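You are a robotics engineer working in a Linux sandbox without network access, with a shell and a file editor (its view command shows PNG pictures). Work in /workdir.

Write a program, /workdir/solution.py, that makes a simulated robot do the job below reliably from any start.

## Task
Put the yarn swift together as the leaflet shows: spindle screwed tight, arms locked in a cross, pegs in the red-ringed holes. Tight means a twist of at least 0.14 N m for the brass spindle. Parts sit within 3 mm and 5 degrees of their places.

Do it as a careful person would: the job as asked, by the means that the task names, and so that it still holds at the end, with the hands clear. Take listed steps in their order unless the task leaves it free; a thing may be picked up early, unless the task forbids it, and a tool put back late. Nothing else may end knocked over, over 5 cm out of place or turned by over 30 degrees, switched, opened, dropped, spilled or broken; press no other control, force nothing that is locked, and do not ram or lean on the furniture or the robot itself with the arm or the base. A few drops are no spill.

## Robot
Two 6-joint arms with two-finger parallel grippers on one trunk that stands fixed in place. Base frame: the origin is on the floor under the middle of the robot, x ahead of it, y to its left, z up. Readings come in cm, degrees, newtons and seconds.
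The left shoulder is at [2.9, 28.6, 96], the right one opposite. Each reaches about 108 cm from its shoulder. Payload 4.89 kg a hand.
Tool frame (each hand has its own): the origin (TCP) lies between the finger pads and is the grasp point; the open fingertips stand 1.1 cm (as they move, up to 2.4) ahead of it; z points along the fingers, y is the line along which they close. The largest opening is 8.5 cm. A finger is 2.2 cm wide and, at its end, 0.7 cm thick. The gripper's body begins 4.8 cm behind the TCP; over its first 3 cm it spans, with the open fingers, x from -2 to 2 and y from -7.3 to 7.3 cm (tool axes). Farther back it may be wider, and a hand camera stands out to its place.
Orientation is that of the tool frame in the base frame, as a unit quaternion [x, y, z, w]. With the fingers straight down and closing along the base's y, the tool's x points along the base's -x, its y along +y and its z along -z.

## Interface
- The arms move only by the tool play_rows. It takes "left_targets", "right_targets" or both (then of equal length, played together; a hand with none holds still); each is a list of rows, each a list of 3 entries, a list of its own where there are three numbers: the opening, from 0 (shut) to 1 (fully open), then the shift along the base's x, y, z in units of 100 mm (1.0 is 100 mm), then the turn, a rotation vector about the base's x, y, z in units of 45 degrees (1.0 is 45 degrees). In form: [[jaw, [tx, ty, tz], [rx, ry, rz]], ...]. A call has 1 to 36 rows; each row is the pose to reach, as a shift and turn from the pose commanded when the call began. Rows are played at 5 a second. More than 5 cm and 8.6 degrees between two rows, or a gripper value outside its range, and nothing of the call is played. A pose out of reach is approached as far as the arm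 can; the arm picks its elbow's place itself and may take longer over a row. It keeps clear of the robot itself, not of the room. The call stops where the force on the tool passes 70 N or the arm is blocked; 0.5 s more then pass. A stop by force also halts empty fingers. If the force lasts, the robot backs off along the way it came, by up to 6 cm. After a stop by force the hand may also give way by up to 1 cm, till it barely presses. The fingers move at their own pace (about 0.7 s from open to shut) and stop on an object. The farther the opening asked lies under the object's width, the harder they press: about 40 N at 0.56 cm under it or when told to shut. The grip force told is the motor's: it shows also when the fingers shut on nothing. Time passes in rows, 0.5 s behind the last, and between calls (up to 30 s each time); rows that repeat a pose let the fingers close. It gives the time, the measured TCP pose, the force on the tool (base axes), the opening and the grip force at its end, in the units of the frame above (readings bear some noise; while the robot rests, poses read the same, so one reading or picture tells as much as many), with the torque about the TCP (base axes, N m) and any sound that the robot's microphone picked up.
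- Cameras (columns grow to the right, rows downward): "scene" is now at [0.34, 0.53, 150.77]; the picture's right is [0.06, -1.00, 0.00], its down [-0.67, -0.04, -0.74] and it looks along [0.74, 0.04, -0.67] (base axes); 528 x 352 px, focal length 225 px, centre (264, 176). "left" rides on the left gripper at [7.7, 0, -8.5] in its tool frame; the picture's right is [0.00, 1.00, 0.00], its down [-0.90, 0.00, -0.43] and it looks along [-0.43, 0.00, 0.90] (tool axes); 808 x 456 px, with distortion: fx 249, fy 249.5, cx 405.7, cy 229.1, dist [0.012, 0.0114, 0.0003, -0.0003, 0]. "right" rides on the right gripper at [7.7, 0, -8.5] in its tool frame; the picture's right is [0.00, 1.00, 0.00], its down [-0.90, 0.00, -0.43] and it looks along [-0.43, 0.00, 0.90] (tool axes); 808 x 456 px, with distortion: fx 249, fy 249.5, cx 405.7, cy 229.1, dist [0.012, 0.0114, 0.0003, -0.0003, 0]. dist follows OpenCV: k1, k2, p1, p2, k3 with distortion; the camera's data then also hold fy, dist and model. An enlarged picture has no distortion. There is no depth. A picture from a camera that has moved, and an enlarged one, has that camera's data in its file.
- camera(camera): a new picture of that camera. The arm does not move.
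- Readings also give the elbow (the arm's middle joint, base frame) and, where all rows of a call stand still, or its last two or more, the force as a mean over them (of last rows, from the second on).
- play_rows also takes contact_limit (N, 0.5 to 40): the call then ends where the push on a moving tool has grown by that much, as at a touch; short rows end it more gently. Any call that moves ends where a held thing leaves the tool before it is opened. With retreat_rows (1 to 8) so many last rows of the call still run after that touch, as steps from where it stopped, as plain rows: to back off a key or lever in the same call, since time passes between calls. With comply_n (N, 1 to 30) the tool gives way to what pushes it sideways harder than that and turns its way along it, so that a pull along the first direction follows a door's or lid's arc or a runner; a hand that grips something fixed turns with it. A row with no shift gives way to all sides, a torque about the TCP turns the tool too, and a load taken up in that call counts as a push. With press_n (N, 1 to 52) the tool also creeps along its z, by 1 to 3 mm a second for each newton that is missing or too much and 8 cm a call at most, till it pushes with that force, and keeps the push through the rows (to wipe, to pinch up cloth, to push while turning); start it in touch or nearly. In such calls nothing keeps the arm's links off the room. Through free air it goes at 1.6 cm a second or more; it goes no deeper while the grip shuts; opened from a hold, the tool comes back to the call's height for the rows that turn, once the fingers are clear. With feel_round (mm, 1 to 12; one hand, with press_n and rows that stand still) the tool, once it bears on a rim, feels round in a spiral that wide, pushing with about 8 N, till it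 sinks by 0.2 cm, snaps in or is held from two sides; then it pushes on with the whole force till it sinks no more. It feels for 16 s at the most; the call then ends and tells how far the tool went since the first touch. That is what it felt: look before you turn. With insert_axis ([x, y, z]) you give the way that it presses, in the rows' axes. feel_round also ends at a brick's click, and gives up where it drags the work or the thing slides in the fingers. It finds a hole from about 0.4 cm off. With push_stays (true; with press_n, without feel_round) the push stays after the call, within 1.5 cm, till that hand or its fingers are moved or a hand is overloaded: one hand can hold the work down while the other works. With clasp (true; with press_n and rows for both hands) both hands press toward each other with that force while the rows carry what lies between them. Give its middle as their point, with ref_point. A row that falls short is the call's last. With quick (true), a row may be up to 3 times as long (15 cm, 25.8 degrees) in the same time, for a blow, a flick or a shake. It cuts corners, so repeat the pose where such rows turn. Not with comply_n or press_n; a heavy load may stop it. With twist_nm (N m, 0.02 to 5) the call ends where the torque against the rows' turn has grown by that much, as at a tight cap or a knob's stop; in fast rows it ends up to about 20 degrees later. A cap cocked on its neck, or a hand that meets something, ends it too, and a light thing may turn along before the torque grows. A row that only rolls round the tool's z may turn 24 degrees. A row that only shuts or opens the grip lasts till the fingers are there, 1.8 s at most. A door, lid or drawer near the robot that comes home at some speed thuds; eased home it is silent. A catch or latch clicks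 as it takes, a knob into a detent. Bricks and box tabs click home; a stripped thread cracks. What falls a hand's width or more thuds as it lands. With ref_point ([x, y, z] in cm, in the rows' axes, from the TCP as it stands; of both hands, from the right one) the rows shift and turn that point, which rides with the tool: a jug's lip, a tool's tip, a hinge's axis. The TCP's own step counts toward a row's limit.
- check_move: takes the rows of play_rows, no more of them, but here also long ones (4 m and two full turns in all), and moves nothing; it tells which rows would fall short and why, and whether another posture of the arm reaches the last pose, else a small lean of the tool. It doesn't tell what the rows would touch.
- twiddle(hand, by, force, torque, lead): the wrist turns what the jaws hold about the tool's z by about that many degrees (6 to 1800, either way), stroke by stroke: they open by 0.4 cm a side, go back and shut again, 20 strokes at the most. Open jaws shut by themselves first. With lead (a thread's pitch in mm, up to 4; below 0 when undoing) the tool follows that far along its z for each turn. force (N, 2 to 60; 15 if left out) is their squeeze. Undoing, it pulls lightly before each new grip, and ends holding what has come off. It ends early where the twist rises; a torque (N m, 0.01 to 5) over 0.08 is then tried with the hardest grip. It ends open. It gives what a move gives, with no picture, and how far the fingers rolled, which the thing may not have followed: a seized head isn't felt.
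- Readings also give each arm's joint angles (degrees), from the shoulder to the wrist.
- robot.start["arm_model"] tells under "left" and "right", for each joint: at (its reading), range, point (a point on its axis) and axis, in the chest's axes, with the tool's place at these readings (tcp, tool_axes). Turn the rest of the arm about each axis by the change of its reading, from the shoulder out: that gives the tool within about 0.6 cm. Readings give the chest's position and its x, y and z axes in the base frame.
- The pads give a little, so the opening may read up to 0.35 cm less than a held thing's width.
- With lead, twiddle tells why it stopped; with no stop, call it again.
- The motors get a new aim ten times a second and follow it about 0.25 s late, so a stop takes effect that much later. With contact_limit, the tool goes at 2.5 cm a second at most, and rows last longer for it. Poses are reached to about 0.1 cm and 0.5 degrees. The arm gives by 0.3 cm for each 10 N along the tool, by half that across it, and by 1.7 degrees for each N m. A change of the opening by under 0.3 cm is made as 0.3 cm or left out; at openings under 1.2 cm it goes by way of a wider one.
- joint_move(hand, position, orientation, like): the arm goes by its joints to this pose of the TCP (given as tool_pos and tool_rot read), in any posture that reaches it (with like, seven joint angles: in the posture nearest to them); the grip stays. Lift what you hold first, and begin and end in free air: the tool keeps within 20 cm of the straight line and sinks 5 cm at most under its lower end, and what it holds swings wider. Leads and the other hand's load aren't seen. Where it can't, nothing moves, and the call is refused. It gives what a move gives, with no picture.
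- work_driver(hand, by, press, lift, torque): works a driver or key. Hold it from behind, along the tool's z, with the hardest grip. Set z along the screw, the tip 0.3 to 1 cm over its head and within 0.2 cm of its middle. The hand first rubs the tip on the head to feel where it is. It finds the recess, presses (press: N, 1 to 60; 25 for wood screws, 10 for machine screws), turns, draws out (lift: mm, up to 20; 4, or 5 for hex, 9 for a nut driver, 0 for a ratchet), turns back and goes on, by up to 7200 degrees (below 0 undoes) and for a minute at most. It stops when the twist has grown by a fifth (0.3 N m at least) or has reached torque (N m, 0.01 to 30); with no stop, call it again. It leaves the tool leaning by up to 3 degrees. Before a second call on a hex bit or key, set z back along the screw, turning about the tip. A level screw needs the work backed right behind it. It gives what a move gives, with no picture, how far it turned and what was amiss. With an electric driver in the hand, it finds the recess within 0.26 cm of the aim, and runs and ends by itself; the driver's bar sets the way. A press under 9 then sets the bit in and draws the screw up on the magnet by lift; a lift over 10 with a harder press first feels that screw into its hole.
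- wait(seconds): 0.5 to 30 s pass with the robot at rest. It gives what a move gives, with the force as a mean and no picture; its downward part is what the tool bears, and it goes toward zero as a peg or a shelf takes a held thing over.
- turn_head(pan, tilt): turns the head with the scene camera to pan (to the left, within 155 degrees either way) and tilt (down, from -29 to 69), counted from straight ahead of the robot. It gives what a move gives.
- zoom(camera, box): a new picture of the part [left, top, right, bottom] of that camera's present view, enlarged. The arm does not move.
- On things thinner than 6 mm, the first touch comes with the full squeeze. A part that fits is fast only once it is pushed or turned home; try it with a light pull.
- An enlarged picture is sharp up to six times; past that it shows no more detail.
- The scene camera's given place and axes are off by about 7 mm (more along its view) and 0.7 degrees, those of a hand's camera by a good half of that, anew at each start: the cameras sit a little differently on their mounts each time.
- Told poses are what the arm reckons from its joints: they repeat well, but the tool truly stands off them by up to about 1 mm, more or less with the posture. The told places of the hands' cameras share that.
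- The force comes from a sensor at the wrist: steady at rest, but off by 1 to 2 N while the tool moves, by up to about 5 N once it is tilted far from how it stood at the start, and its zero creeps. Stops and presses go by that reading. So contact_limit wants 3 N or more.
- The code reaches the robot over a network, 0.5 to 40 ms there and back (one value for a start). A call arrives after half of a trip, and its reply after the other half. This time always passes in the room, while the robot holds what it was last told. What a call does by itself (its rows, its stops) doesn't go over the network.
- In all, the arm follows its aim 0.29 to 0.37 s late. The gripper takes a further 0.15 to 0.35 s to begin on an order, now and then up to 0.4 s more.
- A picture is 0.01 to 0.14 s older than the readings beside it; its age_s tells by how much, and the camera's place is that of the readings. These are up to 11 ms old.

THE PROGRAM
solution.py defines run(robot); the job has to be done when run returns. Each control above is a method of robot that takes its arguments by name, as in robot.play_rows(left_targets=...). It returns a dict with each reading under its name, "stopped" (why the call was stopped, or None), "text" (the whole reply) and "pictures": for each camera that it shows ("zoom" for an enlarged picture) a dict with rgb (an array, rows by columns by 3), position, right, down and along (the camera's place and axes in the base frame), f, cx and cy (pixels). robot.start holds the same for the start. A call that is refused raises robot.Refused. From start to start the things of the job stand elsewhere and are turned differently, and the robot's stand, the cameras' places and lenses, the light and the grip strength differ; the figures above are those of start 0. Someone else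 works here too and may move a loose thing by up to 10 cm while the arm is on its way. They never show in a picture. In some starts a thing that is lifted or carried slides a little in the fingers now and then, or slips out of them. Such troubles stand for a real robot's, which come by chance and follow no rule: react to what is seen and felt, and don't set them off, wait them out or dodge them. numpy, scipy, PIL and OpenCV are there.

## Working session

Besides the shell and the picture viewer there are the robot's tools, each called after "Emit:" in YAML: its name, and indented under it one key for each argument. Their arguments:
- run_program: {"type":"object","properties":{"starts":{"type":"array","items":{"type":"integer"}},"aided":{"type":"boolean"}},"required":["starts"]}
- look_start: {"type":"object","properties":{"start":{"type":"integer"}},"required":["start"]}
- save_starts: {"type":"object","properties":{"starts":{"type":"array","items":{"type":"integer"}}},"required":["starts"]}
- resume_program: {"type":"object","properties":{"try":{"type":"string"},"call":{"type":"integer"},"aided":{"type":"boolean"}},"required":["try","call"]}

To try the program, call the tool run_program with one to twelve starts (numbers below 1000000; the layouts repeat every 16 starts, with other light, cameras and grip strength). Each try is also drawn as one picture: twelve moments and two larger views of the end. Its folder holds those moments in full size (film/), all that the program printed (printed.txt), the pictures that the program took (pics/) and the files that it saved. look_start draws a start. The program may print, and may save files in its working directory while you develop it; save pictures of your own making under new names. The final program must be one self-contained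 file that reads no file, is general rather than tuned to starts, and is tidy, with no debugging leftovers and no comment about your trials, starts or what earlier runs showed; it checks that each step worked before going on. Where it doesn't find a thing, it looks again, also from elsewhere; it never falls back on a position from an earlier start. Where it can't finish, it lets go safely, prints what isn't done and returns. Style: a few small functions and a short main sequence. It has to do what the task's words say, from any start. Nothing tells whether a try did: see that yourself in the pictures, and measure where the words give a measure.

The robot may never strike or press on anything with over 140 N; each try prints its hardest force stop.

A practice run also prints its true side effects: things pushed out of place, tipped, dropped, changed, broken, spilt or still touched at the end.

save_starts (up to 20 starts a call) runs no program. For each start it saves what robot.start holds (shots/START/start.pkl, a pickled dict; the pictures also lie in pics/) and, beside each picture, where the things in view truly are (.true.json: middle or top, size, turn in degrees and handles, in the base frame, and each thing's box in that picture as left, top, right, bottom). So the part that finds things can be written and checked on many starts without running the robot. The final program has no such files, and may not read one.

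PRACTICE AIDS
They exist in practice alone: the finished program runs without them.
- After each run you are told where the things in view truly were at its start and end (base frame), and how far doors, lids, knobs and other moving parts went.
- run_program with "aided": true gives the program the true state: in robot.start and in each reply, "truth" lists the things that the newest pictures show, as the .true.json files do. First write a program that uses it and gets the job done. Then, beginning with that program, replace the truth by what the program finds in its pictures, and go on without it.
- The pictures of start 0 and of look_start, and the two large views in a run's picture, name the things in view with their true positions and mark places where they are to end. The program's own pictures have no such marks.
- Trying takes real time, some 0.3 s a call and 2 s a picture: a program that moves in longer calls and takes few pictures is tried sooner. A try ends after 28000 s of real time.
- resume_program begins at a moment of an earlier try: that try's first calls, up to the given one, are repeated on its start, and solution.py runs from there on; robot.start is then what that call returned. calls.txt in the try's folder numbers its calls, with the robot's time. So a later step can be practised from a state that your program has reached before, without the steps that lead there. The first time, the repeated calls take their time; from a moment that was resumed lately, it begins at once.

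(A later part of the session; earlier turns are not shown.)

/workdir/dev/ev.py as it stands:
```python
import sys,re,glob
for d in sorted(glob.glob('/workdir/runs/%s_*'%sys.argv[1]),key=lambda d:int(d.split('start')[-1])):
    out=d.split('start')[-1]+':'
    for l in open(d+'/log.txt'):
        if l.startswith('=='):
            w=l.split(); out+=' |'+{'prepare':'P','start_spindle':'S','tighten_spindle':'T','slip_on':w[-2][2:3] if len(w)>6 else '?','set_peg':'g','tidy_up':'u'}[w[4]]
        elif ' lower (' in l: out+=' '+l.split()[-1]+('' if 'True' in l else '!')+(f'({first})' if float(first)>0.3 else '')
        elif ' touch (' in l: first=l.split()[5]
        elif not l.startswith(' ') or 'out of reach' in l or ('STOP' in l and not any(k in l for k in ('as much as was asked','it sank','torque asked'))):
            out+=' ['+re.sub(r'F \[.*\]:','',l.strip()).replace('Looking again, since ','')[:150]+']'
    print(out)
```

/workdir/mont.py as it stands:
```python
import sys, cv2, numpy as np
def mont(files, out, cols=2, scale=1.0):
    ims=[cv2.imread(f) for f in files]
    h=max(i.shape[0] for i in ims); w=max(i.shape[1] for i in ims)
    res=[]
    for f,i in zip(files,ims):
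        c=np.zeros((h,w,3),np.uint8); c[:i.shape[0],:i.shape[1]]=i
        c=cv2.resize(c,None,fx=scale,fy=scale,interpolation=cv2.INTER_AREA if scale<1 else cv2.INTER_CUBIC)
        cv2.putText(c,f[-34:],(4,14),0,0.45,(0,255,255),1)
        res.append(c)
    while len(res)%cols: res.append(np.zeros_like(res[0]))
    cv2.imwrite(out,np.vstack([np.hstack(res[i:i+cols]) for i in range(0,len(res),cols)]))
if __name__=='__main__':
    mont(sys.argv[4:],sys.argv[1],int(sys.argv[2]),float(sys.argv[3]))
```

Emit:
run_program:
  starts: [1,7,9,2,12,4,5,6,8,10,13,16]

```text
start 1: the program ran to its end; ended at 832 s after 357 calls; force stops 0; side effects: none; picture: runs/022_start1/film.png
truly, at the start (base frame, cm): bearing ring middle [77.5, -38.5, 76.3], turned -90.0 degrees; pale swift arm middle [92.7, 15.5, 76.0], turned -88.0 degrees; dark swift arm middle [89.9, -34.4, 76.0], turned 90.0 degrees; yarn peg middle [76.5, 28.0, 80.3], turned -90.0 degrees; yarn peg middle [76.5, 23.2, 80.3], turned -90.0 degrees; yarn peg middle [76.5, 18.4, 80.3], turned -90.0 degrees; yarn peg middle [76.5, 13.6, 80.3], turned -90.0 degrees; brass spindle middle [73.6, -19.1, 76.5], turned 28.0 degrees; swift foot middle [81.5, -7.0, 76.6], turned -90.0 degrees
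truly, at the end (base frame, cm): bearing ring middle [81.5, -7.0, 80.1], turned -89.0 degrees; pale swift arm middle [81.5, -7.0, 81.4], turned -90.0 degrees; dark swift arm middle [81.5, -7.0, 81.4], turned 179.0 degrees; yarn peg middle [81.5, -19.5, 85.8], turned -49.0 degrees; yarn peg middle [69.1, -6.9, 85.8], turned -108.0 degrees; yarn peg middle [81.7, 5.5, 85.8], turned -34.0 degrees; yarn peg middle [94.0, -7.2, 85.8], turned -139.0 degrees; brass spindle middle [81.5, -7.0, 80.4], turned 34.0 degrees

start 7: the program ran to its end; ended at 821 s after 353 calls; force stops 0; side effects: none; picture: runs/022_start7/film.png
truly, at the start (base frame, cm): bearing ring middle [77.5, -23.5, 76.3], turned -90.0 degrees; pale swift arm middle [85.2, 40.2, 76.0], turned 82.0 degrees; dark swift arm middle [93.7, -19.3, 76.0], turned 95.0 degrees; yarn peg middle [76.5, 43.0, 80.3], turned -90.0 degrees; yarn peg middle [76.5, 38.2, 80.3], turned -90.0 degrees; yarn peg middle [76.5, 33.4, 80.3], turned -90.0 degrees; yarn peg middle [76.5, 28.6, 80.3], turned -90.0 degrees; brass spindle middle [75.4, -6.3, 76.5], turned 78.0 degrees
truly, at the end (base frame, cm): bearing ring middle [81.5, 8.0, 80.1], turned -69.0 degrees; pale swift arm middle [81.6, 8.0, 81.4], turned 20.0 degrees; dark swift arm middle [81.6, 8.0, 81.4], turned 110.0 degrees; yarn peg middle [85.9, -3.7, 85.8], turned -118.0 degrees; yarn peg middle [93.3, 12.3, 85.8], turned -178.0 degrees; yarn peg middle [77.3, 19.7, 85.8], turned -165.0 degrees; yarn peg middle [69.8, 3.7, 85.8], turned -44.0 degrees; brass spindle middle [81.5, 8.0, 80.4], turned 54.0 degrees

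start 9: the program ran to its end; ended at 580 s after 190 calls; force stops 0; side effects: none; picture: runs/022_start9/film.png
truly, at the start (base frame, cm): bearing ring middle [82.5, -33.5, 76.3], turned -90.0 degrees; pale swift arm middle [94.7, 29.8, 76.0], turned -112.0 degrees; dark swift arm middle [97.7, -24.5, 76.0], turned -92.0 degrees; yarn peg middle [81.5, 33.0, 80.3], turned -90.0 degrees; yarn peg middle [81.5, 28.2, 80.3], turned -90.0 degrees; yarn peg middle [81.5, 23.4, 80.3], turned -90.0 degrees; yarn peg middle [81.5, 18.6, 80.3], turned -90.0 degrees; brass spindle middle [77.6, -24.7, 76.5], turned -47.0 degrees; swift foot middle [86.5, -2.0, 76.6], turned -90.0 degrees; yarn swift project board middle [86.5, -2.0, 75.4], turned -90.0 degrees
truly, at the end (base frame, cm): bearing ring middle [82.5, -33.5, 76.3], turned -90.0 degrees; pale swift arm middle [94.7, 29.8, 76.0], turned -112.0 degrees; dark swift arm middle [97.7, -24.5, 76.0], turned -92.0 degrees; yarn peg middle [81.5, 33.0, 80.3], turned -90.0 degrees; yarn peg middle [81.5, 28.2, 80.3], turned -90.0 degrees; yarn peg middle [81.5, 23.4, 80.3], turned -90.0 degrees; yarn peg middle [81.5, 18.6, 80.3], turned -90.0 degrees; brass spindle middle [77.6, -24.7, 76.5], turned -47.0 degrees
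Looking again, since the left hand does not get there
Looking again, since the left hand does not get there
Looking again, since the left hand does not get there
Looking again, since the left hand does not get there
Looking again, since the left hand does not get there
Looking again, since the left hand does not get there
Not done: set the spindle into the foot
Not done: screw the spindle tight
Not done: put on the bearing ring
Not done: put on the pale arm
Not done: put on the dark arm
Not done: set peg 1 of 4
Not done: set peg 2 of 4
Not done: set peg 3 of 4
Not done: set peg 4 of 4

start 2: the program ran to its end; ended at 805 s after 347 calls; force stops 0; side effects: none; picture: runs/022_start2/film.png
truly, at the start (base frame, cm): bearing ring middle [77.5, -23.5, 76.3], turned -90.0 degrees; pale swift arm middle [92.7, 30.5, 76.0], turned -88.0 degrees; dark swift arm middle [92.7, -14.5, 76.0], turned -92.0 degrees; yarn peg middle [76.5, 43.0, 80.3], turned -90.0 degrees; yarn peg middle [76.5, 38.2, 80.3], turned -90.0 degrees; yarn peg middle [76.5, 33.4, 80.3], turned -90.0 degrees; yarn peg middle [76.5, 28.6, 80.3], turned -90.0 degrees; brass spindle middle [78.6, -18.2, 76.7], turned -114.0 degrees; swift foot middle [81.5, 8.0, 76.6], turned -90.0 degrees; yarn swift project board middle [81.5, 8.0, 75.4], turned -90.0 degrees
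truly, at the end (base frame, cm): bearing ring middle [81.5, 8.0, 80.1], turned -75.0 degrees; pale swift arm middle [81.5, 8.0, 81.4], turned -160.0 degrees; dark swift arm middle [81.5, 8.0, 81.4], turned -70.0 degrees; yarn peg middle [69.8, 3.7, 85.8], turned -127.0 degrees; yarn peg middle [77.2, 19.7, 85.8], turned -164.0 degrees; yarn peg middle [85.9, -3.8, 85.8], turned -174.0 degrees; yarn peg middle [93.3, 12.3, 85.8], turned -164.0 degrees; brass spindle middle [81.5, 8.0, 80.4], turned 10.0 degrees

start 12: the program ran to its end; ended at 961 s after 396 calls; force stops 0; side effects: none; picture: runs/022_start12/film.png
truly, at the start (base frame, cm): bearing ring middle [77.5, -18.5, 76.3], turned -90.0 degrees; pale swift arm middle [94.6, 44.3, 76.0], turned -90.0 degrees; dark swift arm middle [92.7, -9.5, 76.0], turned -92.0 degrees; yarn peg middle [76.5, 48.0, 80.3], turned -90.0 degrees; yarn peg middle [76.5, 43.2, 80.3], turned -90.0 degrees; yarn peg middle [76.5, 38.4, 80.3], turned -90.0 degrees; yarn peg middle [76.5, 33.6, 80.3], turned -90.0 degrees; brass spindle middle [80.5, 2.2, 76.5], turned -127.0 degrees; swift foot middle [81.5, 13.0, 76.6], turned -90.0 degrees; yarn swift project board middle [81.5, 13.0, 75.4], turned -90.0 degrees
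truly, at the end (base frame, cm): bearing ring middle [81.5, 13.0, 80.1], turned 179.0 degrees; pale swift arm middle [81.5, 13.0, 81.4], turned -170.0 degrees; dark swift arm middle [81.4, 13.0, 81.4], turned -80.0 degrees; yarn peg middle [79.4, 25.3, 85.8], turned -170.0 degrees; yarn peg middle [69.1, 10.9, 85.8], turned -127.0 degrees; yarn peg middle [83.5, 0.7, 85.8], turned -175.0 degrees; yarn peg middle [93.8, 15.1, 85.8], turned -35.0 degrees; brass spindle middle [81.4, 13.0, 80.4], turned 24.0 degrees
Looking again, since something is in the way of the fingers at the spindle

start 4: the program ran to its end; ended at 816 s after 341 calls; force stops 0; side effects: none; picture: runs/022_start4/film.png
truly, at the start (base frame, cm): bearing ring middle [77.5, -23.5, 76.3], turned -90.0 degrees; pale swift arm middle [90.5, 40.4, 76.0], turned 112.0 degrees; dark swift arm middle [92.7, -14.5, 76.0], turned -92.0 degrees; yarn peg middle [76.5, 43.0, 80.3], turned -90.0 degrees; yarn peg middle [76.5, 38.2, 80.3], turned -90.0 degrees; yarn peg middle [76.5, 33.4, 80.3], turned -90.0 degrees; yarn peg middle [76.5, 28.6, 80.3], turned -90.0 degrees; brass spindle middle [81.8, -15.4, 76.5], turned -124.0 degrees; swift foot middle [81.5, 8.0, 76.6], turned -90.0 degrees; yarn swift project board middle [81.5, 8.0, 75.4], turned -90.0 degrees
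truly, at the end (base frame, cm): bearing ring middle [81.6, 8.0, 80.1], turned -76.0 degrees; pale swift arm middle [81.6, 8.0, 81.4], turned -160.0 degrees; dark swift arm middle [81.6, 8.0, 81.4], turned -70.0 degrees; yarn peg middle [69.8, 3.7, 85.8], turned -132.0 degrees; yarn peg middle [77.4, 19.7, 85.8], turned -164.0 degrees; yarn peg middle [85.8, -3.8, 85.8], turned 173.0 degrees; yarn peg middle [93.4, 12.2, 85.8], turned -164.0 degrees; brass spindle middle [81.6, 8.0, 80.4], turned 53.0 degrees

start 5: the program ran to its end; ended at 1316 s after 570 calls; force stops 0; side effects: none; picture: runs/022_start5/film.png
truly, at the start (base frame, cm): bearing ring middle [77.5, -28.5, 76.3], turned -90.0 degrees; pale swift arm middle [90.4, 30.9, 76.0], turned 101.0 degrees; dark swift arm middle [92.7, -19.5, 76.0], turned -92.0 degrees; yarn peg middle [76.5, 38.0, 80.3], turned -90.0 degrees; yarn peg middle [76.5, 33.2, 80.3], turned -90.0 degrees; yarn peg middle [76.5, 28.4, 80.3], turned -90.0 degrees; yarn peg middle [76.5, 23.6, 80.3], turned -90.0 degrees; brass spindle middle [85.3, -25.0, 76.5], turned 48.0 degrees
truly, at the end (base frame, cm): bearing ring middle [81.4, 3.0, 80.1], turned -57.0 degrees; pale swift arm middle [81.4, 3.0, 81.4], turned -146.0 degrees; dark swift arm middle [81.4, 3.0, 81.4], turned -55.0 degrees; yarn peg middle [67.7, 6.2, 75.9], turned -127.0 degrees; yarn peg middle [91.7, 10.0, 85.8], turned -35.0 degrees; yarn peg middle [71.1, -4.1, 85.8], turned -103.0 degrees; yarn peg middle [88.5, -7.3, 85.7], turned -122.0 degrees; brass spindle middle [81.3, 3.0, 80.4], turned 42.0 degrees
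Looking again, since the left hand was stopped on its way
Looking again, since the peg does not stand in its hole
Looking again, since something is in the way of the fingers at the peg
Looking again, since the peg is no longer where it was
Looking again, since something is in the way of the fingers at the peg
Looking again, since something is in the way of the fingers at the peg
Not done: set peg 4 of 4

start 6: the program ran to its end; ended at 819 s after 351 calls; force stops 0; side effects: none; picture: runs/022_start6/film.png
truly, at the start (base frame, cm): bearing ring middle [77.5, -33.5, 76.3], turned -90.0 degrees; pale swift arm middle [86.2, 33.5, 76.0], turned 94.0 degrees; dark swift arm middle [92.7, -24.5, 76.0], turned -92.0 degrees; yarn peg middle [76.5, 33.0, 80.3], turned -90.0 degrees; yarn peg middle [76.5, 28.2, 80.3], turned -90.0 degrees; yarn peg middle [76.5, 23.4, 80.3], turned -90.0 degrees; yarn peg middle [76.5, 18.6, 80.3], turned -90.0 degrees; brass spindle middle [72.3, -28.2, 76.5], turned 52.0 degrees
truly, at the end (base frame, cm): bearing ring middle [81.5, -2.0, 80.1], turned -92.0 degrees; pale swift arm middle [81.5, -2.0, 81.4], turned 40.0 degrees; dark swift arm middle [81.5, -2.0, 81.4], turned -50.0 degrees; yarn peg middle [91.0, 6.1, 85.8], turned -49.0 degrees; yarn peg middle [71.9, -10.1, 85.8], turned -67.0 degrees; yarn peg middle [73.4, 7.5, 85.8], turned -99.0 degrees; yarn peg middle [89.6, -11.5, 85.8], turned -141.0 degrees; brass spindle middle [81.5, -2.0, 80.4], turned 36.0 degrees

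start 8: the program ran to its end; ended at 642 s after 232 calls; force stops 0; side effects: none; picture: runs/022_start8/film.png
truly, at the start (base frame, cm): bearing ring middle [77.5, -33.5, 76.3], turned -90.0 degrees; pale swift arm middle [82.5, 34.4, 76.0], turned -86.0 degrees; dark swift arm middle [92.7, -24.5, 76.0], turned -92.0 degrees; yarn peg middle [76.5, 33.0, 80.3], turned -90.0 degrees; yarn peg middle [76.5, 28.2, 80.3], turned -90.0 degrees; yarn peg middle [76.5, 23.4, 80.3], turned -90.0 degrees; yarn peg middle [76.5, 18.6, 80.3], turned -90.0 degrees; brass spindle middle [86.4, -27.9, 76.5], turned 159.0 degrees; swift foot middle [81.5, -2.0, 76.6], turned -90.0 degrees; yarn swift project board middle [81.5, -2.0, 75.4], turned -90.0 degrees
truly, at the end (base frame, cm): bearing ring middle [77.5, -33.5, 76.3], turned -90.0 degrees; pale swift arm middle [82.5, 34.4, 76.0], turned -86.0 degrees; dark swift arm middle [92.7, -24.5, 76.0], turned -92.0 degrees; yarn peg middle [76.5, 33.0, 80.3], turned -90.0 degrees; yarn peg middle [76.5, 28.2, 80.3], turned -90.0 degrees; yarn peg middle [76.5, 23.4, 80.3], turned -90.0 degrees; yarn peg middle [76.5, 18.6, 80.3], turned -90.0 degrees; brass spindle middle [86.4, -27.2, 76.5], turned 87.0 degrees
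Looking again, since the right hand does not get there
Looking again, since the fingers did not close on the spindle
Looking again, since the fingers did not close on the spindle
Looking again, since the fingers did not close on the spindle
Looking again, since the right hand does not get there
Looking again, since the fingers did not close on the spindle
Not done: set the spindle into the foot
Not done: screw the spindle tight
Not done: put on the bearing ring
Not done: put on the pale arm
Not done: put on the dark arm
Not done: set peg 1 of 4
Not done: set peg 2 of 4
Not done: set peg 3 of 4
Not done: set peg 4 of 4

start 10: the program ran to its end; ended at 850 s after 355 calls; force stops 0; side effects: none; picture: runs/022_start10/film.png
truly, at the start (base frame, cm): bearing ring middle [77.5, -23.5, 76.3], turned -90.0 degrees; pale swift arm middle [94.1, 37.5, 76.0], turned -99.0 degrees; dark swift arm middle [92.7, -14.5, 76.0], turned -92.0 degrees; yarn peg middle [76.5, 43.0, 80.3], turned -90.0 degrees; yarn peg middle [76.5, 38.2, 80.3], turned -90.0 degrees; yarn peg middle [76.5, 33.4, 80.3], turned -90.0 degrees; yarn peg middle [76.5, 28.6, 80.3], turned -90.0 degrees; brass spindle middle [86.2, -15.0, 76.5], turned 63.0 degrees
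truly, at the end (base frame, cm): bearing ring middle [81.5, 8.1, 80.1], turned -74.0 degrees; pale swift arm middle [81.5, 8.0, 81.4], turned -158.0 degrees; dark swift arm middle [81.5, 8.1, 81.4], turned -69.0 degrees; yarn peg middle [69.9, 3.5, 85.8], turned -133.0 degrees; yarn peg middle [76.9, 19.7, 85.8], turned -180.0 degrees; yarn peg middle [93.1, 12.6, 85.8], turned -175.0 degrees; yarn peg middle [86.1, -3.6, 85.8], turned 168.0 degrees; brass spindle middle [81.5, 8.0, 80.4], turned 57.0 degrees

start 13: the program ran to its end; ended at 832 s after 346 calls; force stops 0; side effects: none; picture: runs/022_start13/film.png
truly, at the start (base frame, cm): bearing ring middle [77.5, -18.5, 76.3], turned -90.0 degrees; pale swift arm middle [89.3, 42.4, 76.0], turned -86.0 degrees; dark swift arm middle [92.7, -9.5, 76.0], turned -92.0 degrees; yarn peg middle [76.5, 48.0, 80.3], turned -90.0 degrees; yarn peg middle [76.5, 43.2, 80.3], turned -90.0 degrees; yarn peg middle [76.5, 38.4, 80.3], turned -90.0 degrees; yarn peg middle [76.5, 33.6, 80.3], turned -90.0 degrees; brass spindle middle [87.1, -8.0, 76.5], turned -140.0 degrees; swift foot middle [81.5, 13.0, 76.6], turned -90.0 degrees
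truly, at the end (base frame, cm): bearing ring middle [81.5, 13.0, 80.1], turned 179.0 degrees; pale swift arm middle [81.5, 13.0, 81.4], turned -170.0 degrees; dark swift arm middle [81.5, 13.0, 81.4], turned -80.0 degrees; yarn peg middle [79.4, 25.4, 85.8], turned -169.0 degrees; yarn peg middle [69.2, 10.8, 85.8], turned -125.0 degrees; yarn peg middle [83.7, 0.7, 85.8], turned 177.0 degrees; yarn peg middle [93.8, 15.1, 85.8], turned -35.0 degrees; brass spindle middle [81.5, 13.0, 80.4], turned 45.0 degrees

start 16: the program ran to its end; ended at 824 s after 360 calls; force stops 0; side effects: none; picture: runs/022_start16/film.png
truly, at the start (base frame, cm): bearing ring middle [77.5, -28.5, 76.3], turned -90.0 degrees; pale swift arm middle [96.9, 12.9, 76.0], turned -85.0 degrees; dark swift arm middle [94.5, -27.2, 76.0], turned 77.0 degrees; yarn peg middle [76.5, 38.0, 80.3], turned -90.0 degrees; yarn peg middle [76.5, 33.2, 80.3], turned -90.0 degrees; yarn peg middle [76.5, 28.4, 80.3], turned -90.0 degrees; yarn peg middle [76.5, 23.6, 80.3], turned -90.0 degrees; brass spindle middle [83.4, -23.3, 76.5], turned -53.0 degrees; swift foot middle [81.5, 3.0, 76.6], turned -90.0 degrees; yarn swift project board middle [81.5, 3.0, 75.4], turned -90.0 degrees
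truly, at the end (base frame, cm): bearing ring middle [81.5, 3.0, 80.1], turned -91.0 degrees; pale swift arm middle [81.5, 3.0, 81.4], turned -150.0 degrees; dark swift arm middle [81.5, 3.0, 81.4], turned 120.0 degrees; yarn peg middle [70.7, -3.2, 85.8], turned -118.0 degrees; yarn peg middle [92.4, 9.3, 85.8], turned 179.0 degrees; yarn peg middle [75.3, 13.9, 85.8], turned -107.0 degrees; yarn peg middle [87.7, -7.9, 85.8], turned -139.0 degrees; brass spindle middle [81.5, 3.0, 80.4], turned 37.0 degrees
```

```bash
cd /workdir; python3 dev/ev.py 022
```

```text
1: |P |S 0.05 |T |b 0.12 |p 0.11(3.02) 0.09(2.90) |d 0.05(2.05) |g -0.01 |g 0.04 |g -0.02 |g -0.04 |u
2: |P |S 0.07 |T |b 0.18 |p 0.05(2.93) |d 0.02(2.06) |g 0.06 |g 0.08 |g 0.02(0.59) |g -0.00 |u
4: |P |S 0.05 |T |b 0.12 |p 0.08 |d 0.04 |g 0.04 |g 0.05 |g -0.01 |g 0.00 |u
5: |P |S 0.07 |T |b 0.14(3.67) |p 0.13 |d 0.05(1.99) |g 0.08 |g [t704.6 left STOP at [83.7  21.21 96.35] w 0.0  stopped in row 12 (left hand): the held thing left the tool; the commanded pose is now the measured one] [the left hand was stopped on its way] |u |P |g -0.00 |g 0.03 |g 0.02 0.07 0.19(0.34) [the peg does not stand in its hole] |u |P |g [something is in the way of the fingers at the peg] |u |P |g [the peg is no longer where it was] |u |P |g [something is in the way of the fingers at the peg] |u |P |g [something is in the way of the fingers at the peg] |u [Not done: set peg 4 of 4]
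6: |P |S 0.04 |T |b 0.12(3.66) |p 0.11 |d 0.01 |g -0.03 |g 0.02 |g 0.05 |g 0.01 |u
7: |P |S 0.09 |T |b 0.09 |p 0.17 0.15 |d 0.07 |g -0.05 |g -0.02 |g -0.07 |g 0.02 |u
8: |P |S [the right hand does not get there] |u |P |S [the fingers did not close on the spindle] |u |P |S [the fingers did not close on the spindle] |u |P |S [the fingers did not close on the spindle] |u |P |S [the right hand does not get there] |u |P |S [the fingers did not close on the spindle] |u [Not done: set the spindle into the foot] [Not done: screw the spindle tight] [Not done: put on the bearing ring] [Not done: put on the pale arm] [Not done: put on the dark arm] [Not done: set peg 1 of 4] [Not done: set peg 2 of 4] [Not done: set peg 3 of 4] [Not done: set peg 4 of 4]
9: |P |S [left hand out of reach, approached as far as the arm can: row 29 (row 29: the arm would meet the other arm; short by 1.4 cm and 2.0 degrees)] [left hand out of reach, approached as far as the arm can: row 1 (row 1: the arm would meet the other arm; short by 1.0 cm and 1.0 degrees)] [the left hand does not get there] |u |P |S [left hand out of reach, approached as far as the arm can: row 29 (row 29: the arm would meet the other arm; short by 0.6 cm and 1.0 degrees)] [left hand out of reach, approached as far as the arm can: row 1 (row 1: the arm would meet the other arm; short by 0.8 cm and 1.0 degrees)] [the left hand does not get there] |u |P |S [left hand out of reach, approached as far as the arm can: row 29 (row 29: the arm would meet the other arm; short by 1.1 cm and 2.0 degrees)] [left hand out of reach, approached as far as the arm can: row 1 (row 1: the arm would meet the other arm; short by 0.9 cm and 1.0 degrees)] [the left hand does not get there] |u |P |S [left hand out of reach, approached as far as the arm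 can: row 29 (row 29: the arm would meet the other arm; short by 1.5 cm and 2.0 degrees)] [left hand out of reach, approached as far as the arm can: row 1 (row 1: the arm would meet the other arm; short by 1.0 cm and 1.0 degrees)] [the left hand does not get there] |u |P |S [left hand out of reach, approached as far as the arm can: row 32 (row 32: the arm would meet the other arm; short by 0.8 cm and 1.0 degrees)] [left hand out of reach, approached as far as the arm can: row 1 (row 1: the arm would meet the other arm; short by 0.5 cm and 1.0 degrees)] [the left hand does not get there] |u |P |S [left hand out of reach, approached as far as the arm can: row 29 (row 29: the arm would meet the other arm; short by 1.4 cm and 2.0 degrees)] [left hand out of reach, approached as far as the arm can: row 1 (row 1: the arm would meet the other arm; short by 0.9 cm and 1.0 degrees)] [the left hand does not get there] |u [Not done: set the spindle into the foot] [Not done: screw the spindle tight] [Not done: put on the bearing ring] [Not done: put on the pale arm] [Not done: put on the dark arm] [Not done: set peg 1 of 4] [Not done: set peg 2 of 4] [Not done: set peg 3 of 4] [Not done: set peg 4 of 4]
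10: |P |S 0.04 |T |b 0.14 |p 0.12 |d 0.77!(0.93) 0.08(1.97) |g -0.02 |g 0.10(0.63) |g -0.01 |g -0.02 |u
12: |P |S [something is in the way of the fingers at the spindle] |u |P |S 0.08 |T |b 0.11(3.72) |p 0.15(2.92) |d 0.63!(0.91) 0.05(1.07) |g -0.01 |g 0.00 |g 0.01 |g 0.11(0.42) |u
13: |P |S 0.09 |T |b 0.12 |p 0.06(2.93) |d 0.08 |g 0.02 |g 0.06 |g 0.03 |g -0.01 |u
16: |P |S 0.06 |T |b 0.13(3.71) |p 0.11 |d 0.86!(0.95) 0.04(2.00) |g 0.05 |g 0.00 |g -0.03 |g 0.04 |u
```

```bash
cd /workdir; grep -v "hold SP" runs/022_start8/log.txt | cut -c1-250 | head -48; echo; awk '/start_spindle/{n++} n==1' runs/022_start9/log.txt | cut -c1-250; echo;  awk '/start_spindle/{n++} n>=1&&n<=2' runs/022_start12/log.txt | grep -E "plan|touch|STOP|inspect|grip" | cut -c1-250 | head
```

```text
== t0.0 cpu 0 prepare []
  t46.8 calibrate (1.8s): left boss [81.54 -1.97 78.1 ] err [-0.19  0.34  0.33] [0.26 0.26 0.16]
  t92.5 calibrate (1.8s): right boss [81.49 -2.02 78.07] err [-0.1  -0.39  0.3 ] [ 0.2  -0.24  0.49]
  t117.7 survey (28.1s): boss [81.53 -2.03 78.07] block[ 77.44 -25.05  75.83] spindle[ 87.87 -28.04  76.56] bearing ring[ 77.45 -33.54  76.34] pale arm[82.5  34.41 76.02] dark arm[ 92.69 -24.52  75.97] peg[76.48 18.62 76.92] peg[76.48 33.03 76.89] pe
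== t117.7 cpu 33 start_spindle []
  #1 t150.5 inspect SPINDLE score 0.51 at [ 87.84 -28.    76.55] moved [-0.03  0.04 -0.01] turned [-1.72 -0.57  0.96] pics [26, 27]
  t150.5 plan (0.0s): spindle right tool [ 87.97 -25.52  78.71] z [-0.04 -0.75 -0.66] posture [   2.21 -154.77   97.86] held [0.   0.   3.29] clear 0.9 goal [ 76.53 -14.03  86.07] yaw -90 posture [ 21.03 -95.6  106.2 ]
Looking again, since the right hand does not get there
== t165.2 cpu 34 tidy_up []
== t179.9 cpu 34 prepare []
  t202.6 survey (27.6s): boss [81.53 -2.02 78.07] block[ 77.44 -25.05  75.82] spindle[ 87.87 -28.03  76.55] bearing ring[ 77.45 -33.53  76.38] pale arm[82.5  34.41 76.01] dark arm[ 92.68 -24.52  75.98] peg[76.48 18.63 76.96] peg[76.46 33.04 76.92] pe
== t202.6 cpu 61 start_spindle []
  #2 t234.9 inspect SPINDLE score 0.50 at [ 87.86 -28.    76.52] moved [-0.01  0.02 -0.03] turned [-0.6   0.1   0.07] pics [34, 35]
  t234.9 plan (0.0s): spindle right tool [ 88.   -25.56  78.76] z [-0.04 -0.74 -0.68] posture [   2.46 -155.75   98.14] held [-0.    0.    3.31] clear 0.9 goal [ 76.53 -14.02  86.07] yaw -90 posture [ 21.03 -95.61 106.22]
  #3 t249.5 take SPINDLE score 0.51 at [ 87.92 -27.97  76.52] moved [ 0.05  0.04 -0.01] turned [ 0.   -0.    0.12] pics [36]
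  t256.9 touch (0.0s): right short 0.13 at [ 88.03 -25.63  78.84] miss [-0.01 -0.1   0.08]
Looking again, since the fingers did not close on the spindle
== t261.1 cpu 62 tidy_up []
== t276.2 cpu 62 prepare []
  t298.9 survey (26.6s): boss [81.55 -2.02 78.07] block[ 77.45 -25.04  75.84] spindle[ 87.93 -26.93  76.53] bearing ring[ 77.46 -33.52  76.4 ] pale arm[82.5  34.42 76.01] dark arm[ 92.69 -24.51  76.01] peg[76.5  18.64 76.92] peg[76.48 33.05 76.89] pe
== t298.9 cpu 89 start_spindle []
  #4 t330.2 inspect SPINDLE score 0.50 at [ 87.94 -26.9   76.45] moved [ 0.01  0.03 -0.08] turned [ 5.92 -0.4   0.94] pics [43, 44]
  t330.2 plan (0.0s): spindle right tool [ 88.08 -24.57  78.82] z [-0.04 -0.7  -0.71] posture [   2.39 -156.62   98.85] held [-0.    0.    3.32] clear 0.9 goal [ 76.55 -14.02  86.07] yaw -90 posture [ 21.02 -95.62 106.23]
  #5 t344.4 take SPINDLE score 0.49 at [ 87.98 -26.89  76.46] moved [0.03 0.01 0.  ] turned [ 0.   -0.    0.01] pics [45]
  t350.5 touch (0.0s): right short 0.02 at [ 88.12 -24.57  78.82] miss [ 0.01 -0.01 -0.  ]
Looking again, since the fingers did not close on the spindle
== t355.1 cpu 90 tidy_up []
== t370.4 cpu 90 prepare []
  t393.1 survey (26.5s): boss [81.52 -2.02 78.07] block[ 77.46 -25.05  75.81] spindle[ 87.92 -27.02  76.49] bearing ring[ 77.46 -33.54  76.38] pale arm[82.49 34.42 76.  ] dark arm[ 92.69 -24.52  75.99] peg[76.47 18.62 76.9 ] peg[76.47 33.05 76.85] pe
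== t393.1 cpu 117 start_spindle []
  #6 t424.3 inspect SPINDLE score 0.51 at [ 87.89 -26.99  76.5 ] moved [-0.03  0.04  0.01] turned [-0.63 -0.08  0.9 ] pics [52, 53]
  t424.3 plan (0.0s): spindle right tool [ 87.99 -25.    78.83] z [-0.03 -0.65 -0.76] posture [   3.3  -159.56   99.51] held [0.01 0.   3.06] clear 1.0 goal [ 76.52 -14.02  86.07] yaw -90 posture [ 21.05 -95.4  106.02]
  #7 t437.5 take SPINDLE score 0.51 at [ 87.97 -26.94  76.49] moved [ 0.09  0.05 -0.01] turned [ 0.   -0.   -0.14] pics [54]
  t444.7 touch (0.0s): right short 0.05 at [ 88.1  -24.92  78.85] miss [0.02 0.03 0.03]
Looking again, since the fingers did not close on the spindle
== t449.3 cpu 117 tidy_up []
== t465.7 cpu 118 prepare []
  t488.4 survey (24.1s): boss [81.52 -2.03 78.07] block[ 77.45 -25.05  75.84] spindle[ 87.91 -27.23  76.52] bearing ring[ 77.46 -33.53  76.37] pale arm[82.49 34.39 76.03] dark arm[ 92.69 -24.52  75.99] peg[76.48 18.64 76.9 ] peg[76.45 33.03 76.98] pe
== t488.4 cpu 142 start_spindle []
  #8 t517.2 inspect SPINDLE score 0.51 at [ 87.9  -27.21  76.49] moved [-0.01  0.02 -0.03] turned [ 3.39 -1.72  1.1 ] pics [61, 62]
  t517.2 plan (0.0s): spindle right tool [ 88.04 -24.76  78.7 ] z [-0.03 -0.74 -0.67] posture [   2.26 -154.87   97.93] held [-0.04  0.    3.31] clear 0.9 goal [ 76.52 -14.03  86.07] yaw -90 posture [ 21.05 -95.65 106.19]
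Looking again, since the right hand does not get there
== t531.9 cpu 142 tidy_up []
== t546.4 cpu 142 prepare []
  t568.9 survey (25.1s): boss [81.54 -2.02 78.07] block[ 77.46 -25.04  75.85] spindle[ 87.93 -27.24  76.51] bearing ring[ 77.47 -33.52  76.39] pale arm[82.49 34.41 76.02] dark arm[ 92.7  -24.51  76.  ] peg[76.49 18.63 76.94] peg[76.46 33.04 76.94] pe
== t568.9 cpu 167 start_spindle []
  #9 t598.7 inspect SPINDLE score 0.50 at [ 87.91 -27.24  76.48] moved [-0.02 -0.   -0.03] turned [ 6.84 -0.73  0.88] pics [69, 70]
  t598.7 plan (0.0s): spindle right tool [ 88.03 -24.87  78.85] z [-0.04 -0.71 -0.71] posture [   2.56 -156.92   98.71] held [0.   0.   3.35] clear 1.0 goal [ 76.54 -14.02  86.07] yaw -90 posture [ 21.02 -95.64 106.25]

== t121.8 cpu 34 start_spindle []
  #1 t155.7 inspect SPINDLE score 0.49 at [ 77.39 -23.16  76.39] moved [ 0.03  0.02 -0.08] turned [ 0.38  0.72 -1.24] pics [26, 27]
  t155.7 plan (0.0s): spindle left tool [ 75.59 -23.58  78.83] z [ 0.56  0.27 -0.78] posture [ 0.94 40.45 95.07] held [-0.43 -0.    3.03] clear 2.5 goal [81.46 10.04 86.05] yaw 90 posture [ 14.44  86.96 108.36]
      left hand out of reach, approached as far as the arm can: row 29 (row 29: the arm would meet the other arm; short by 1.4 cm and 2.0 degrees)
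      left hand out of reach, approached as far as the arm can: row 1 (row 1: the arm would meet the other arm; short by 1.0 cm and 1.0 degrees)
Looking again, since the left hand does not get there
== t169.3 cpu 35 tidy_up []
== t180.0 cpu 35 prepare []
  t203.7 survey (29.2s): boss [86.46 -1.97 78.05] block[ 82.46 -24.96  75.74] spindle[ 77.36 -23.17  76.46] bearing ring[ 82.47 -33.46  76.25] pale arm[94.68 29.8  75.97] dark arm[ 97.64 -24.45  75.94] peg[81.46 18.61 76.83] peg[81.54 33.01 76.81] pe

  #1 t157.2 inspect SPINDLE score 0.51 at [81.44  3.45 76.46] moved [ 0.1  -0.05 -0.08] turned [-2.05  0.3  -0.3 ] pics [26, 27]
  t157.2 plan (0.0s): spindle right tool [81.41  3.48 77.65] z [ 0.02 -0.03 -1.  ] posture [  4.61 146.27 101.71] held [0.   0.   1.19] clear 0.3 goal [76.53  1.03 86.09] yaw -90 posture [ 17.6  -77.02 102.46]
  t177.8 right STOP at [81.2   3.5  78.41] w 4.05 F [0.5, 0.8, 1.2] T [-0.08, 0.07, -0.04]: stopped in row 12 (right hand): the force on the tool changed by as much as was asked; the commanded pose now lies on the row's line, as far along as 
  t177.8 touch (0.0s): right short 0.75 at [81.2   3.5  78.41] miss [-0.06 -0.    0.75]
  #3 t251.2 inspect SPINDLE score 0.54 at [82.24  2.87 76.52] moved [-0.01  0.01  0.02] turned [-1.5  -0.18 -0.28] pics [35, 36]
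  t251.2 plan (0.0s): spindle right tool [82.64  2.35 78.5 ] z [-0.13  0.34 -0.93] posture [  4.95 141.21 101.44] held [-0.23 -0.    2.08] clear 0.3 goal [76.52  1.03 86.09] yaw -90 posture [ 15.86 -75.93 106.68]
  t274.0 touch (0.0s): right short 0.05 at [82.62  2.28 78.52] miss [-0.04 -0.02  0.02]
  t275.9 grip (0.0s): right spindle width 2.81
  t305.2 touch (0.0s): left short 0.10 at [76.45  3.83 88.91] miss [-0.07  0.04  0.06]
  t307.3 grip (0.0s): left spindle width 0.87
```

```bash
cd /workdir && awk '/held thing left/{p=1} p' runs/022_start5/log.txt | grep -v "as much as was asked" | grep -E "==|survey \(|plan|inspect|pick|take|touch|grip|Looking|lower|hold" | cut -c1-270 | awk '/set_peg/{n++} n==0||n>=3' | head -70
```

```text
Looking again, since the left hand was stopped on its way
== t704.6 cpu 59 tidy_up []
== t712.8 cpu 59 prepare []
  #60 t745.6 inspect PEG score 0.77 at [85.88 -8.68 82.26] moved [ 0.06  0.03 -0.07] turned [ 0.08 -0.2   5.79] pics [85, 86]
  t745.6 survey (17.1s): boss [81.51  3.02 78.13] block[ 77.46 -19.99  75.76] peg[76.55 33.21 76.68] peg[76.53 28.4  76.73] peg[82.23 24.39 75.91]
== t869.5 cpu 85 set_peg []
  #83 t877.5 inspect LYING_PEG score 0.72 at [82.27 24.35 75.68] moved [ 0.04 -0.04 -0.22] turned [ 2.41 -5.13  0.44] pics [107, 108]
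  t877.5 plan (0.1s): peg left tool [83.82 18.7  77.62] z [-0.12  0.56 -0.82] posture [  3.2   51.99 100.58] held [3.69 0.   4.95] clear 0.0 goal [77.19 14.75 82.33] yaw 170 posture [34.01 -0.83 93.88]
  #84 t886.0 take LYING_PEG score 0.71 at [82.18 24.4  75.7 ] moved [-0.09  0.05  0.01] turned [ 0.    0.   -0.18] pics [109]
  t892.7 touch (0.0s): left short 0.05 at [83.71 18.75 77.68] miss [-0.01  0.01  0.05]
  t894.6 grip (0.0s): left peg width 1.36
  #85 t896.2 hold LYING_PEG score 0.71 at [82.18 24.43 78.34] moved [ 0.1   0.02 -0.13] turned [-0.14  0.53  0.22] pics [110]
  #86 t896.2 hold LYING_PEG score 0.72 at [82.18 24.38 78.45] moved [ 0.12  0.02 -0.24] turned [-0.1  -0.28  0.15] pics [110]
  #89 t906.0 hold LYING_PEG score 0.47 at [78.05 19.18 84.7 ] moved [-0.02 -0.01  0.12] turned [ 0.   -0.94  0.02] pics [113, 112]
  #90 t906.0 hold LYING_PEG score 0.47 at [78.05 19.18 84.69] moved [-0.02 -0.01  0.12] turned [-0.03 -0.97  0.06] pics [113, 112]
  t913.6 touch (0.0s): left short 0.06 at [73.98 14.43 88.1 ] miss [-0.05 -0.03  0.02]
  t913.6 lower (0.0s): left True rest 0.02
  #91 t913.6 hold LYING_PEG score 0.42 at [75.8  14.11 82.21] moved [-0.04 -0.01 -0.02] turned [ 0.02  0.47 -0.03] pics [114]
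  #92 t913.6 hold LYING_PEG score 0.48 at [78.1  13.76 83.21] moved [-2.2   0.05  1.3 ] turned [ -0.14 -19.18   0.1 ] pics [114]
  #95 t920.0 hold LYING_PEG score 0.47 at [76.57 18.54 84.84] moved [-0.02 -0.03 -0.02] turned [ 0.07  0.11 -0.07] pics [117, 116]
  #96 t920.0 hold LYING_PEG score 0.46 at [76.57 18.55 84.85] moved [-0.02 -0.03 -0.02] turned [-0.03  0.1   0.09] pics [117, 116]
  t927.8 touch (0.0s): left short 0.11 at [74.02 14.5  88.16] miss [0.08 0.   0.07]
  t927.8 lower (0.0s): left True rest 0.07
  #97 t927.8 hold LYING_PEG score 0.40 at [75.58 14.22 82.11] moved [ 0.24  0.02 -0.11] turned [-0.05  2.48  0.05] pics [118]
  #98 t927.8 hold LYING_PEG score 0.47 at [78.19 13.82 83.3 ] moved [-2.27  0.07  1.35] turned [ -0.13 -22.28   0.06] pics [118]
  #101 t934.3 hold LYING_PEG score 0.51 at [76.81 18.54 84.81] moved [-0.1  -0.01  0.27] turned [ 0.12  0.02 -0.18] pics [121, 120]
  #102 t934.3 hold LYING_PEG score 0.51 at [76.81 18.54 84.81] moved [-0.1  -0.01  0.28] turned [ 0.13  0.02 -0.19] pics [121, 120]
  t941.9 touch (0.0s): left short 0.34 at [73.61 14.67 88.52] miss [0.02 0.04 0.34]
  t943.6 lower (0.0s): left True rest 0.19
  #103 t943.6 hold LYING_PEG score 0.58 at [75.71 14.29 82.42] moved [ 0.02  0.08 -0.03] turned [-0.2   0.06  0.19] pics [122]
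  #104 t943.6 hold LYING_PEG score 0.56 at [76.48 14.22 82.17] moved [-0.22  0.13  0.74] turned [-0.4  -3.05  0.39] pics [122]
  #105 t957.4 inspect PEG score 0.17 at [75.97 14.34 81.59] moved [ 0.21  0.11 -0.7 ] turned [ 5.35 -5.58 -0.  ] pics [123, 124]
Looking again, since the peg does not stand in its hole
== t957.4 cpu 93 tidy_up []
== t964.8 cpu 93 prepare []
  #107 t998.2 inspect PEG score 0.59 at [70.37 -2.53 82.33] moved [ 0.09 -0.06  0.  ] turned [ 0.09 -0.29  2.25] pics [131, 132]
  #108 t1003.1 inspect PEG score 0.76 at [87.03 -8.17 82.34] moved [0.03 0.04 0.01] turned [ 0.11 -0.33  2.45] pics [133, 134]
  #109 t1014.3 inspect PEG score 0.68 at [92.71  8.57 82.11] moved [-0.03  0.06 -0.22] turned [-0.1  -0.18  0.  ] pics [135, 136]
  t1014.3 survey (15.8s): boss [81.51  3.02 78.13] block[ 77.47 -19.99  75.71] peg[65.46  8.22 76.51]
== t1014.3 cpu 109 set_peg []
  #110 t1029.1 inspect LYING_PEG score 0.52 at [64.19  8.59 76.02] moved [-1.28  0.38 -0.49] turned [-4.69 -5.65  5.07] pics [137, 138]
  t1029.1 plan (0.1s): peg right tool [69.22  5.14 77.42] z [-0.62  0.4  -0.67] posture [ 4.13 41.29 99.53] held [3.09 0.   5.44] clear 0.0 goal [76.01 14.25 82.33] yaw -154 posture [18.39  3.71 98.42]
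  #111 t1044.1 take LYING_PEG score 0.54 at [63.96  8.82 76.03] moved [-0.22  0.23  0.01] turned [ 0.   -0.   -0.03] pics [139]
  t1048.7 touch (0.0s): right short 2.87 at [69.12  5.46 80.29] miss [0.12 0.09 2.86]
Looking again, since something is in the way of the fingers at the peg
== t1048.7 cpu 110 tidy_up []
== t1060.6 cpu 110 prepare []
  #113 t1094.0 inspect PEG score 0.68 at [70.78 -3.81 82.33] moved [-0.09 -0.26 -0.  ] turned [ 0.07 -0.23 -1.66] pics [146, 147]
  #114 t1098.8 inspect PEG score 0.75 at [87.91 -7.62 82.24] moved [-0.17 -0.   -0.09] turned [ 0.12 -0.25  3.32] pics [148, 149]
  #115 t1110.0 inspect PEG score 0.66 at [91.77  9.64 82.12] moved [-0.37  0.05 -0.21] turned [-0.17 -0.27 -1.27] pics [150, 151]
  t1110.0 survey (11.4s): boss [81.51  3.02 78.13] block[ 77.46 -19.98  75.76] peg[102.78 -62.59  76.34]
== t1110.0 cpu 121 set_peg []
  #116 t1125.4 inspect PEG score 0.11 at [103.81 -63.05  76.87] moved [ 1.02 -0.46  0.53] turned [-2.79  1.87  0.16] pics [152, 153]
Looking again, since the peg is no longer where it was
== t1125.4 cpu 122 tidy_up []
== t1133.5 cpu 122 prepare []
  #118 t1163.8 inspect PEG score 0.68 at [70.81 -3.78 82.25] moved [-0.06 -0.22 -0.08] turned [ 0.05 -0.17  2.09] pics [160, 161]
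  #119 t1168.5 inspect PEG score 0.74 at [87.87 -7.63 82.32] moved [-0.21 -0.02 -0.01] turned [ 0.12 -0.32  3.02] pics [162, 163]
  #120 t1179.6 inspect PEG score 0.68 at [91.75  9.66 82.19] moved [-0.39  0.07 -0.13] turned [-0.15 -0.39  0.  ] pics [164, 165]
  t1179.6 survey (13.2s): boss [81.51  3.02 78.13] block[ 77.45 -19.98  75.77] peg[64.1   8.89 75.92]
== t1179.6 cpu 135 set_peg []
  #121 t1193.8 inspect LYING_PEG score 0.53 at [63.91  8.75 76.01] moved [-0.19 -0.13  0.09] turned [-1.26  2.46  1.18] pics [166, 167]
  t1193.8 plan (0.1s): peg right tool [68.94  5.32 77.51] z [-0.61  0.39 -0.68] posture [ 4.37 42.09 99.73] held [3.06 0.   5.48] clear 0.0 goal [74.94 13.65 82.33] yaw -148 posture [20.06 -1.35 98.41]
  #122 t1208.3 take LYING_PEG score 0.53 at [63.97  8.81 76.01] moved [0.06 0.06 0.01] turned [-0.   -0.    0.03] pics [168]
  t1211.6 touch (0.0s): right short 2.75 at [69.09  5.43 80.27] miss [0.09 0.05 2.75]
Looking again, since something is in the way of the fingers at the peg
== t1211.6 cpu 136 tidy_up []
== t1222.7 cpu 136 prepare []
  #124 t1254.7 inspect PEG score 0.67 at [70.9  -3.81 82.3 ] moved [-0.1  -0.04 -0.03] turned [ 0.02 -0.16 -2.15] pics [175, 176]
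  #125 t1259.5 inspect PEG score 0.74 at [88.2  -7.51 82.27] moved [-0.08 -0.03 -0.06] turned [ 0.11 -0.17 -2.55] pics [177, 178]
```

```bash
cd /workdir && r=runs/022_start5; python3 mont.py /tmp/m.png 3 0.65 $r/fit084.jpg $r/fit089.jpg $r/fit091.jpg $r/fit092.jpg $r/fit101.jpg $r/fit103.jpg $r/fit105.jpg $r/fit110.jpg $r/fit111.jpg runs/022_start8/fit001.jpg runs/022_start8/fit003.jpg runs/022_start12/fit002.jpg; grep -E "#(87|88|93|94|99|100) " $r/log.txt | cut -c1-150
```

```text
  #87 t906.0 spot_on RED_RING score 0.74 at [75.84 14.12 82.25] moved [-1.35 -0.62  0.08] turned [0. 0. 0.] pics [111]
  #88 t906.0 aim_at_ring RED_RING score 0.24 at [75.35 14.37 82.37] moved [0.54 0.14 0.  ] turned [ 0.  0. -0.] pics [112]
  #93 t920.0 spot_on RED_RING score 0.75 at [75.75 14.14 82.28] moved [-0.09  0.02  0.03] turned [0. 0. 0.] pics [115]
  #94 t920.0 aim_at_ring RED_RING score 0.28 at [75.33 14.35 82.37] moved [ 0.47  0.1  -0.  ] turned [ 0.  0. -0.] pics [116]
  #99 t934.3 spot_on RED_RING score 0.76 at [75.76 14.22 82.3 ] moved [0.01 0.08 0.02] turned [0. 0. 0.] pics [119]
  #100 t934.3 aim_at_ring RED_RING score 0.30 at [75.53 14.38 82.45] moved [0.27 0.16 0.  ] turned [ 0.  0. -0.] pics [120]
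```

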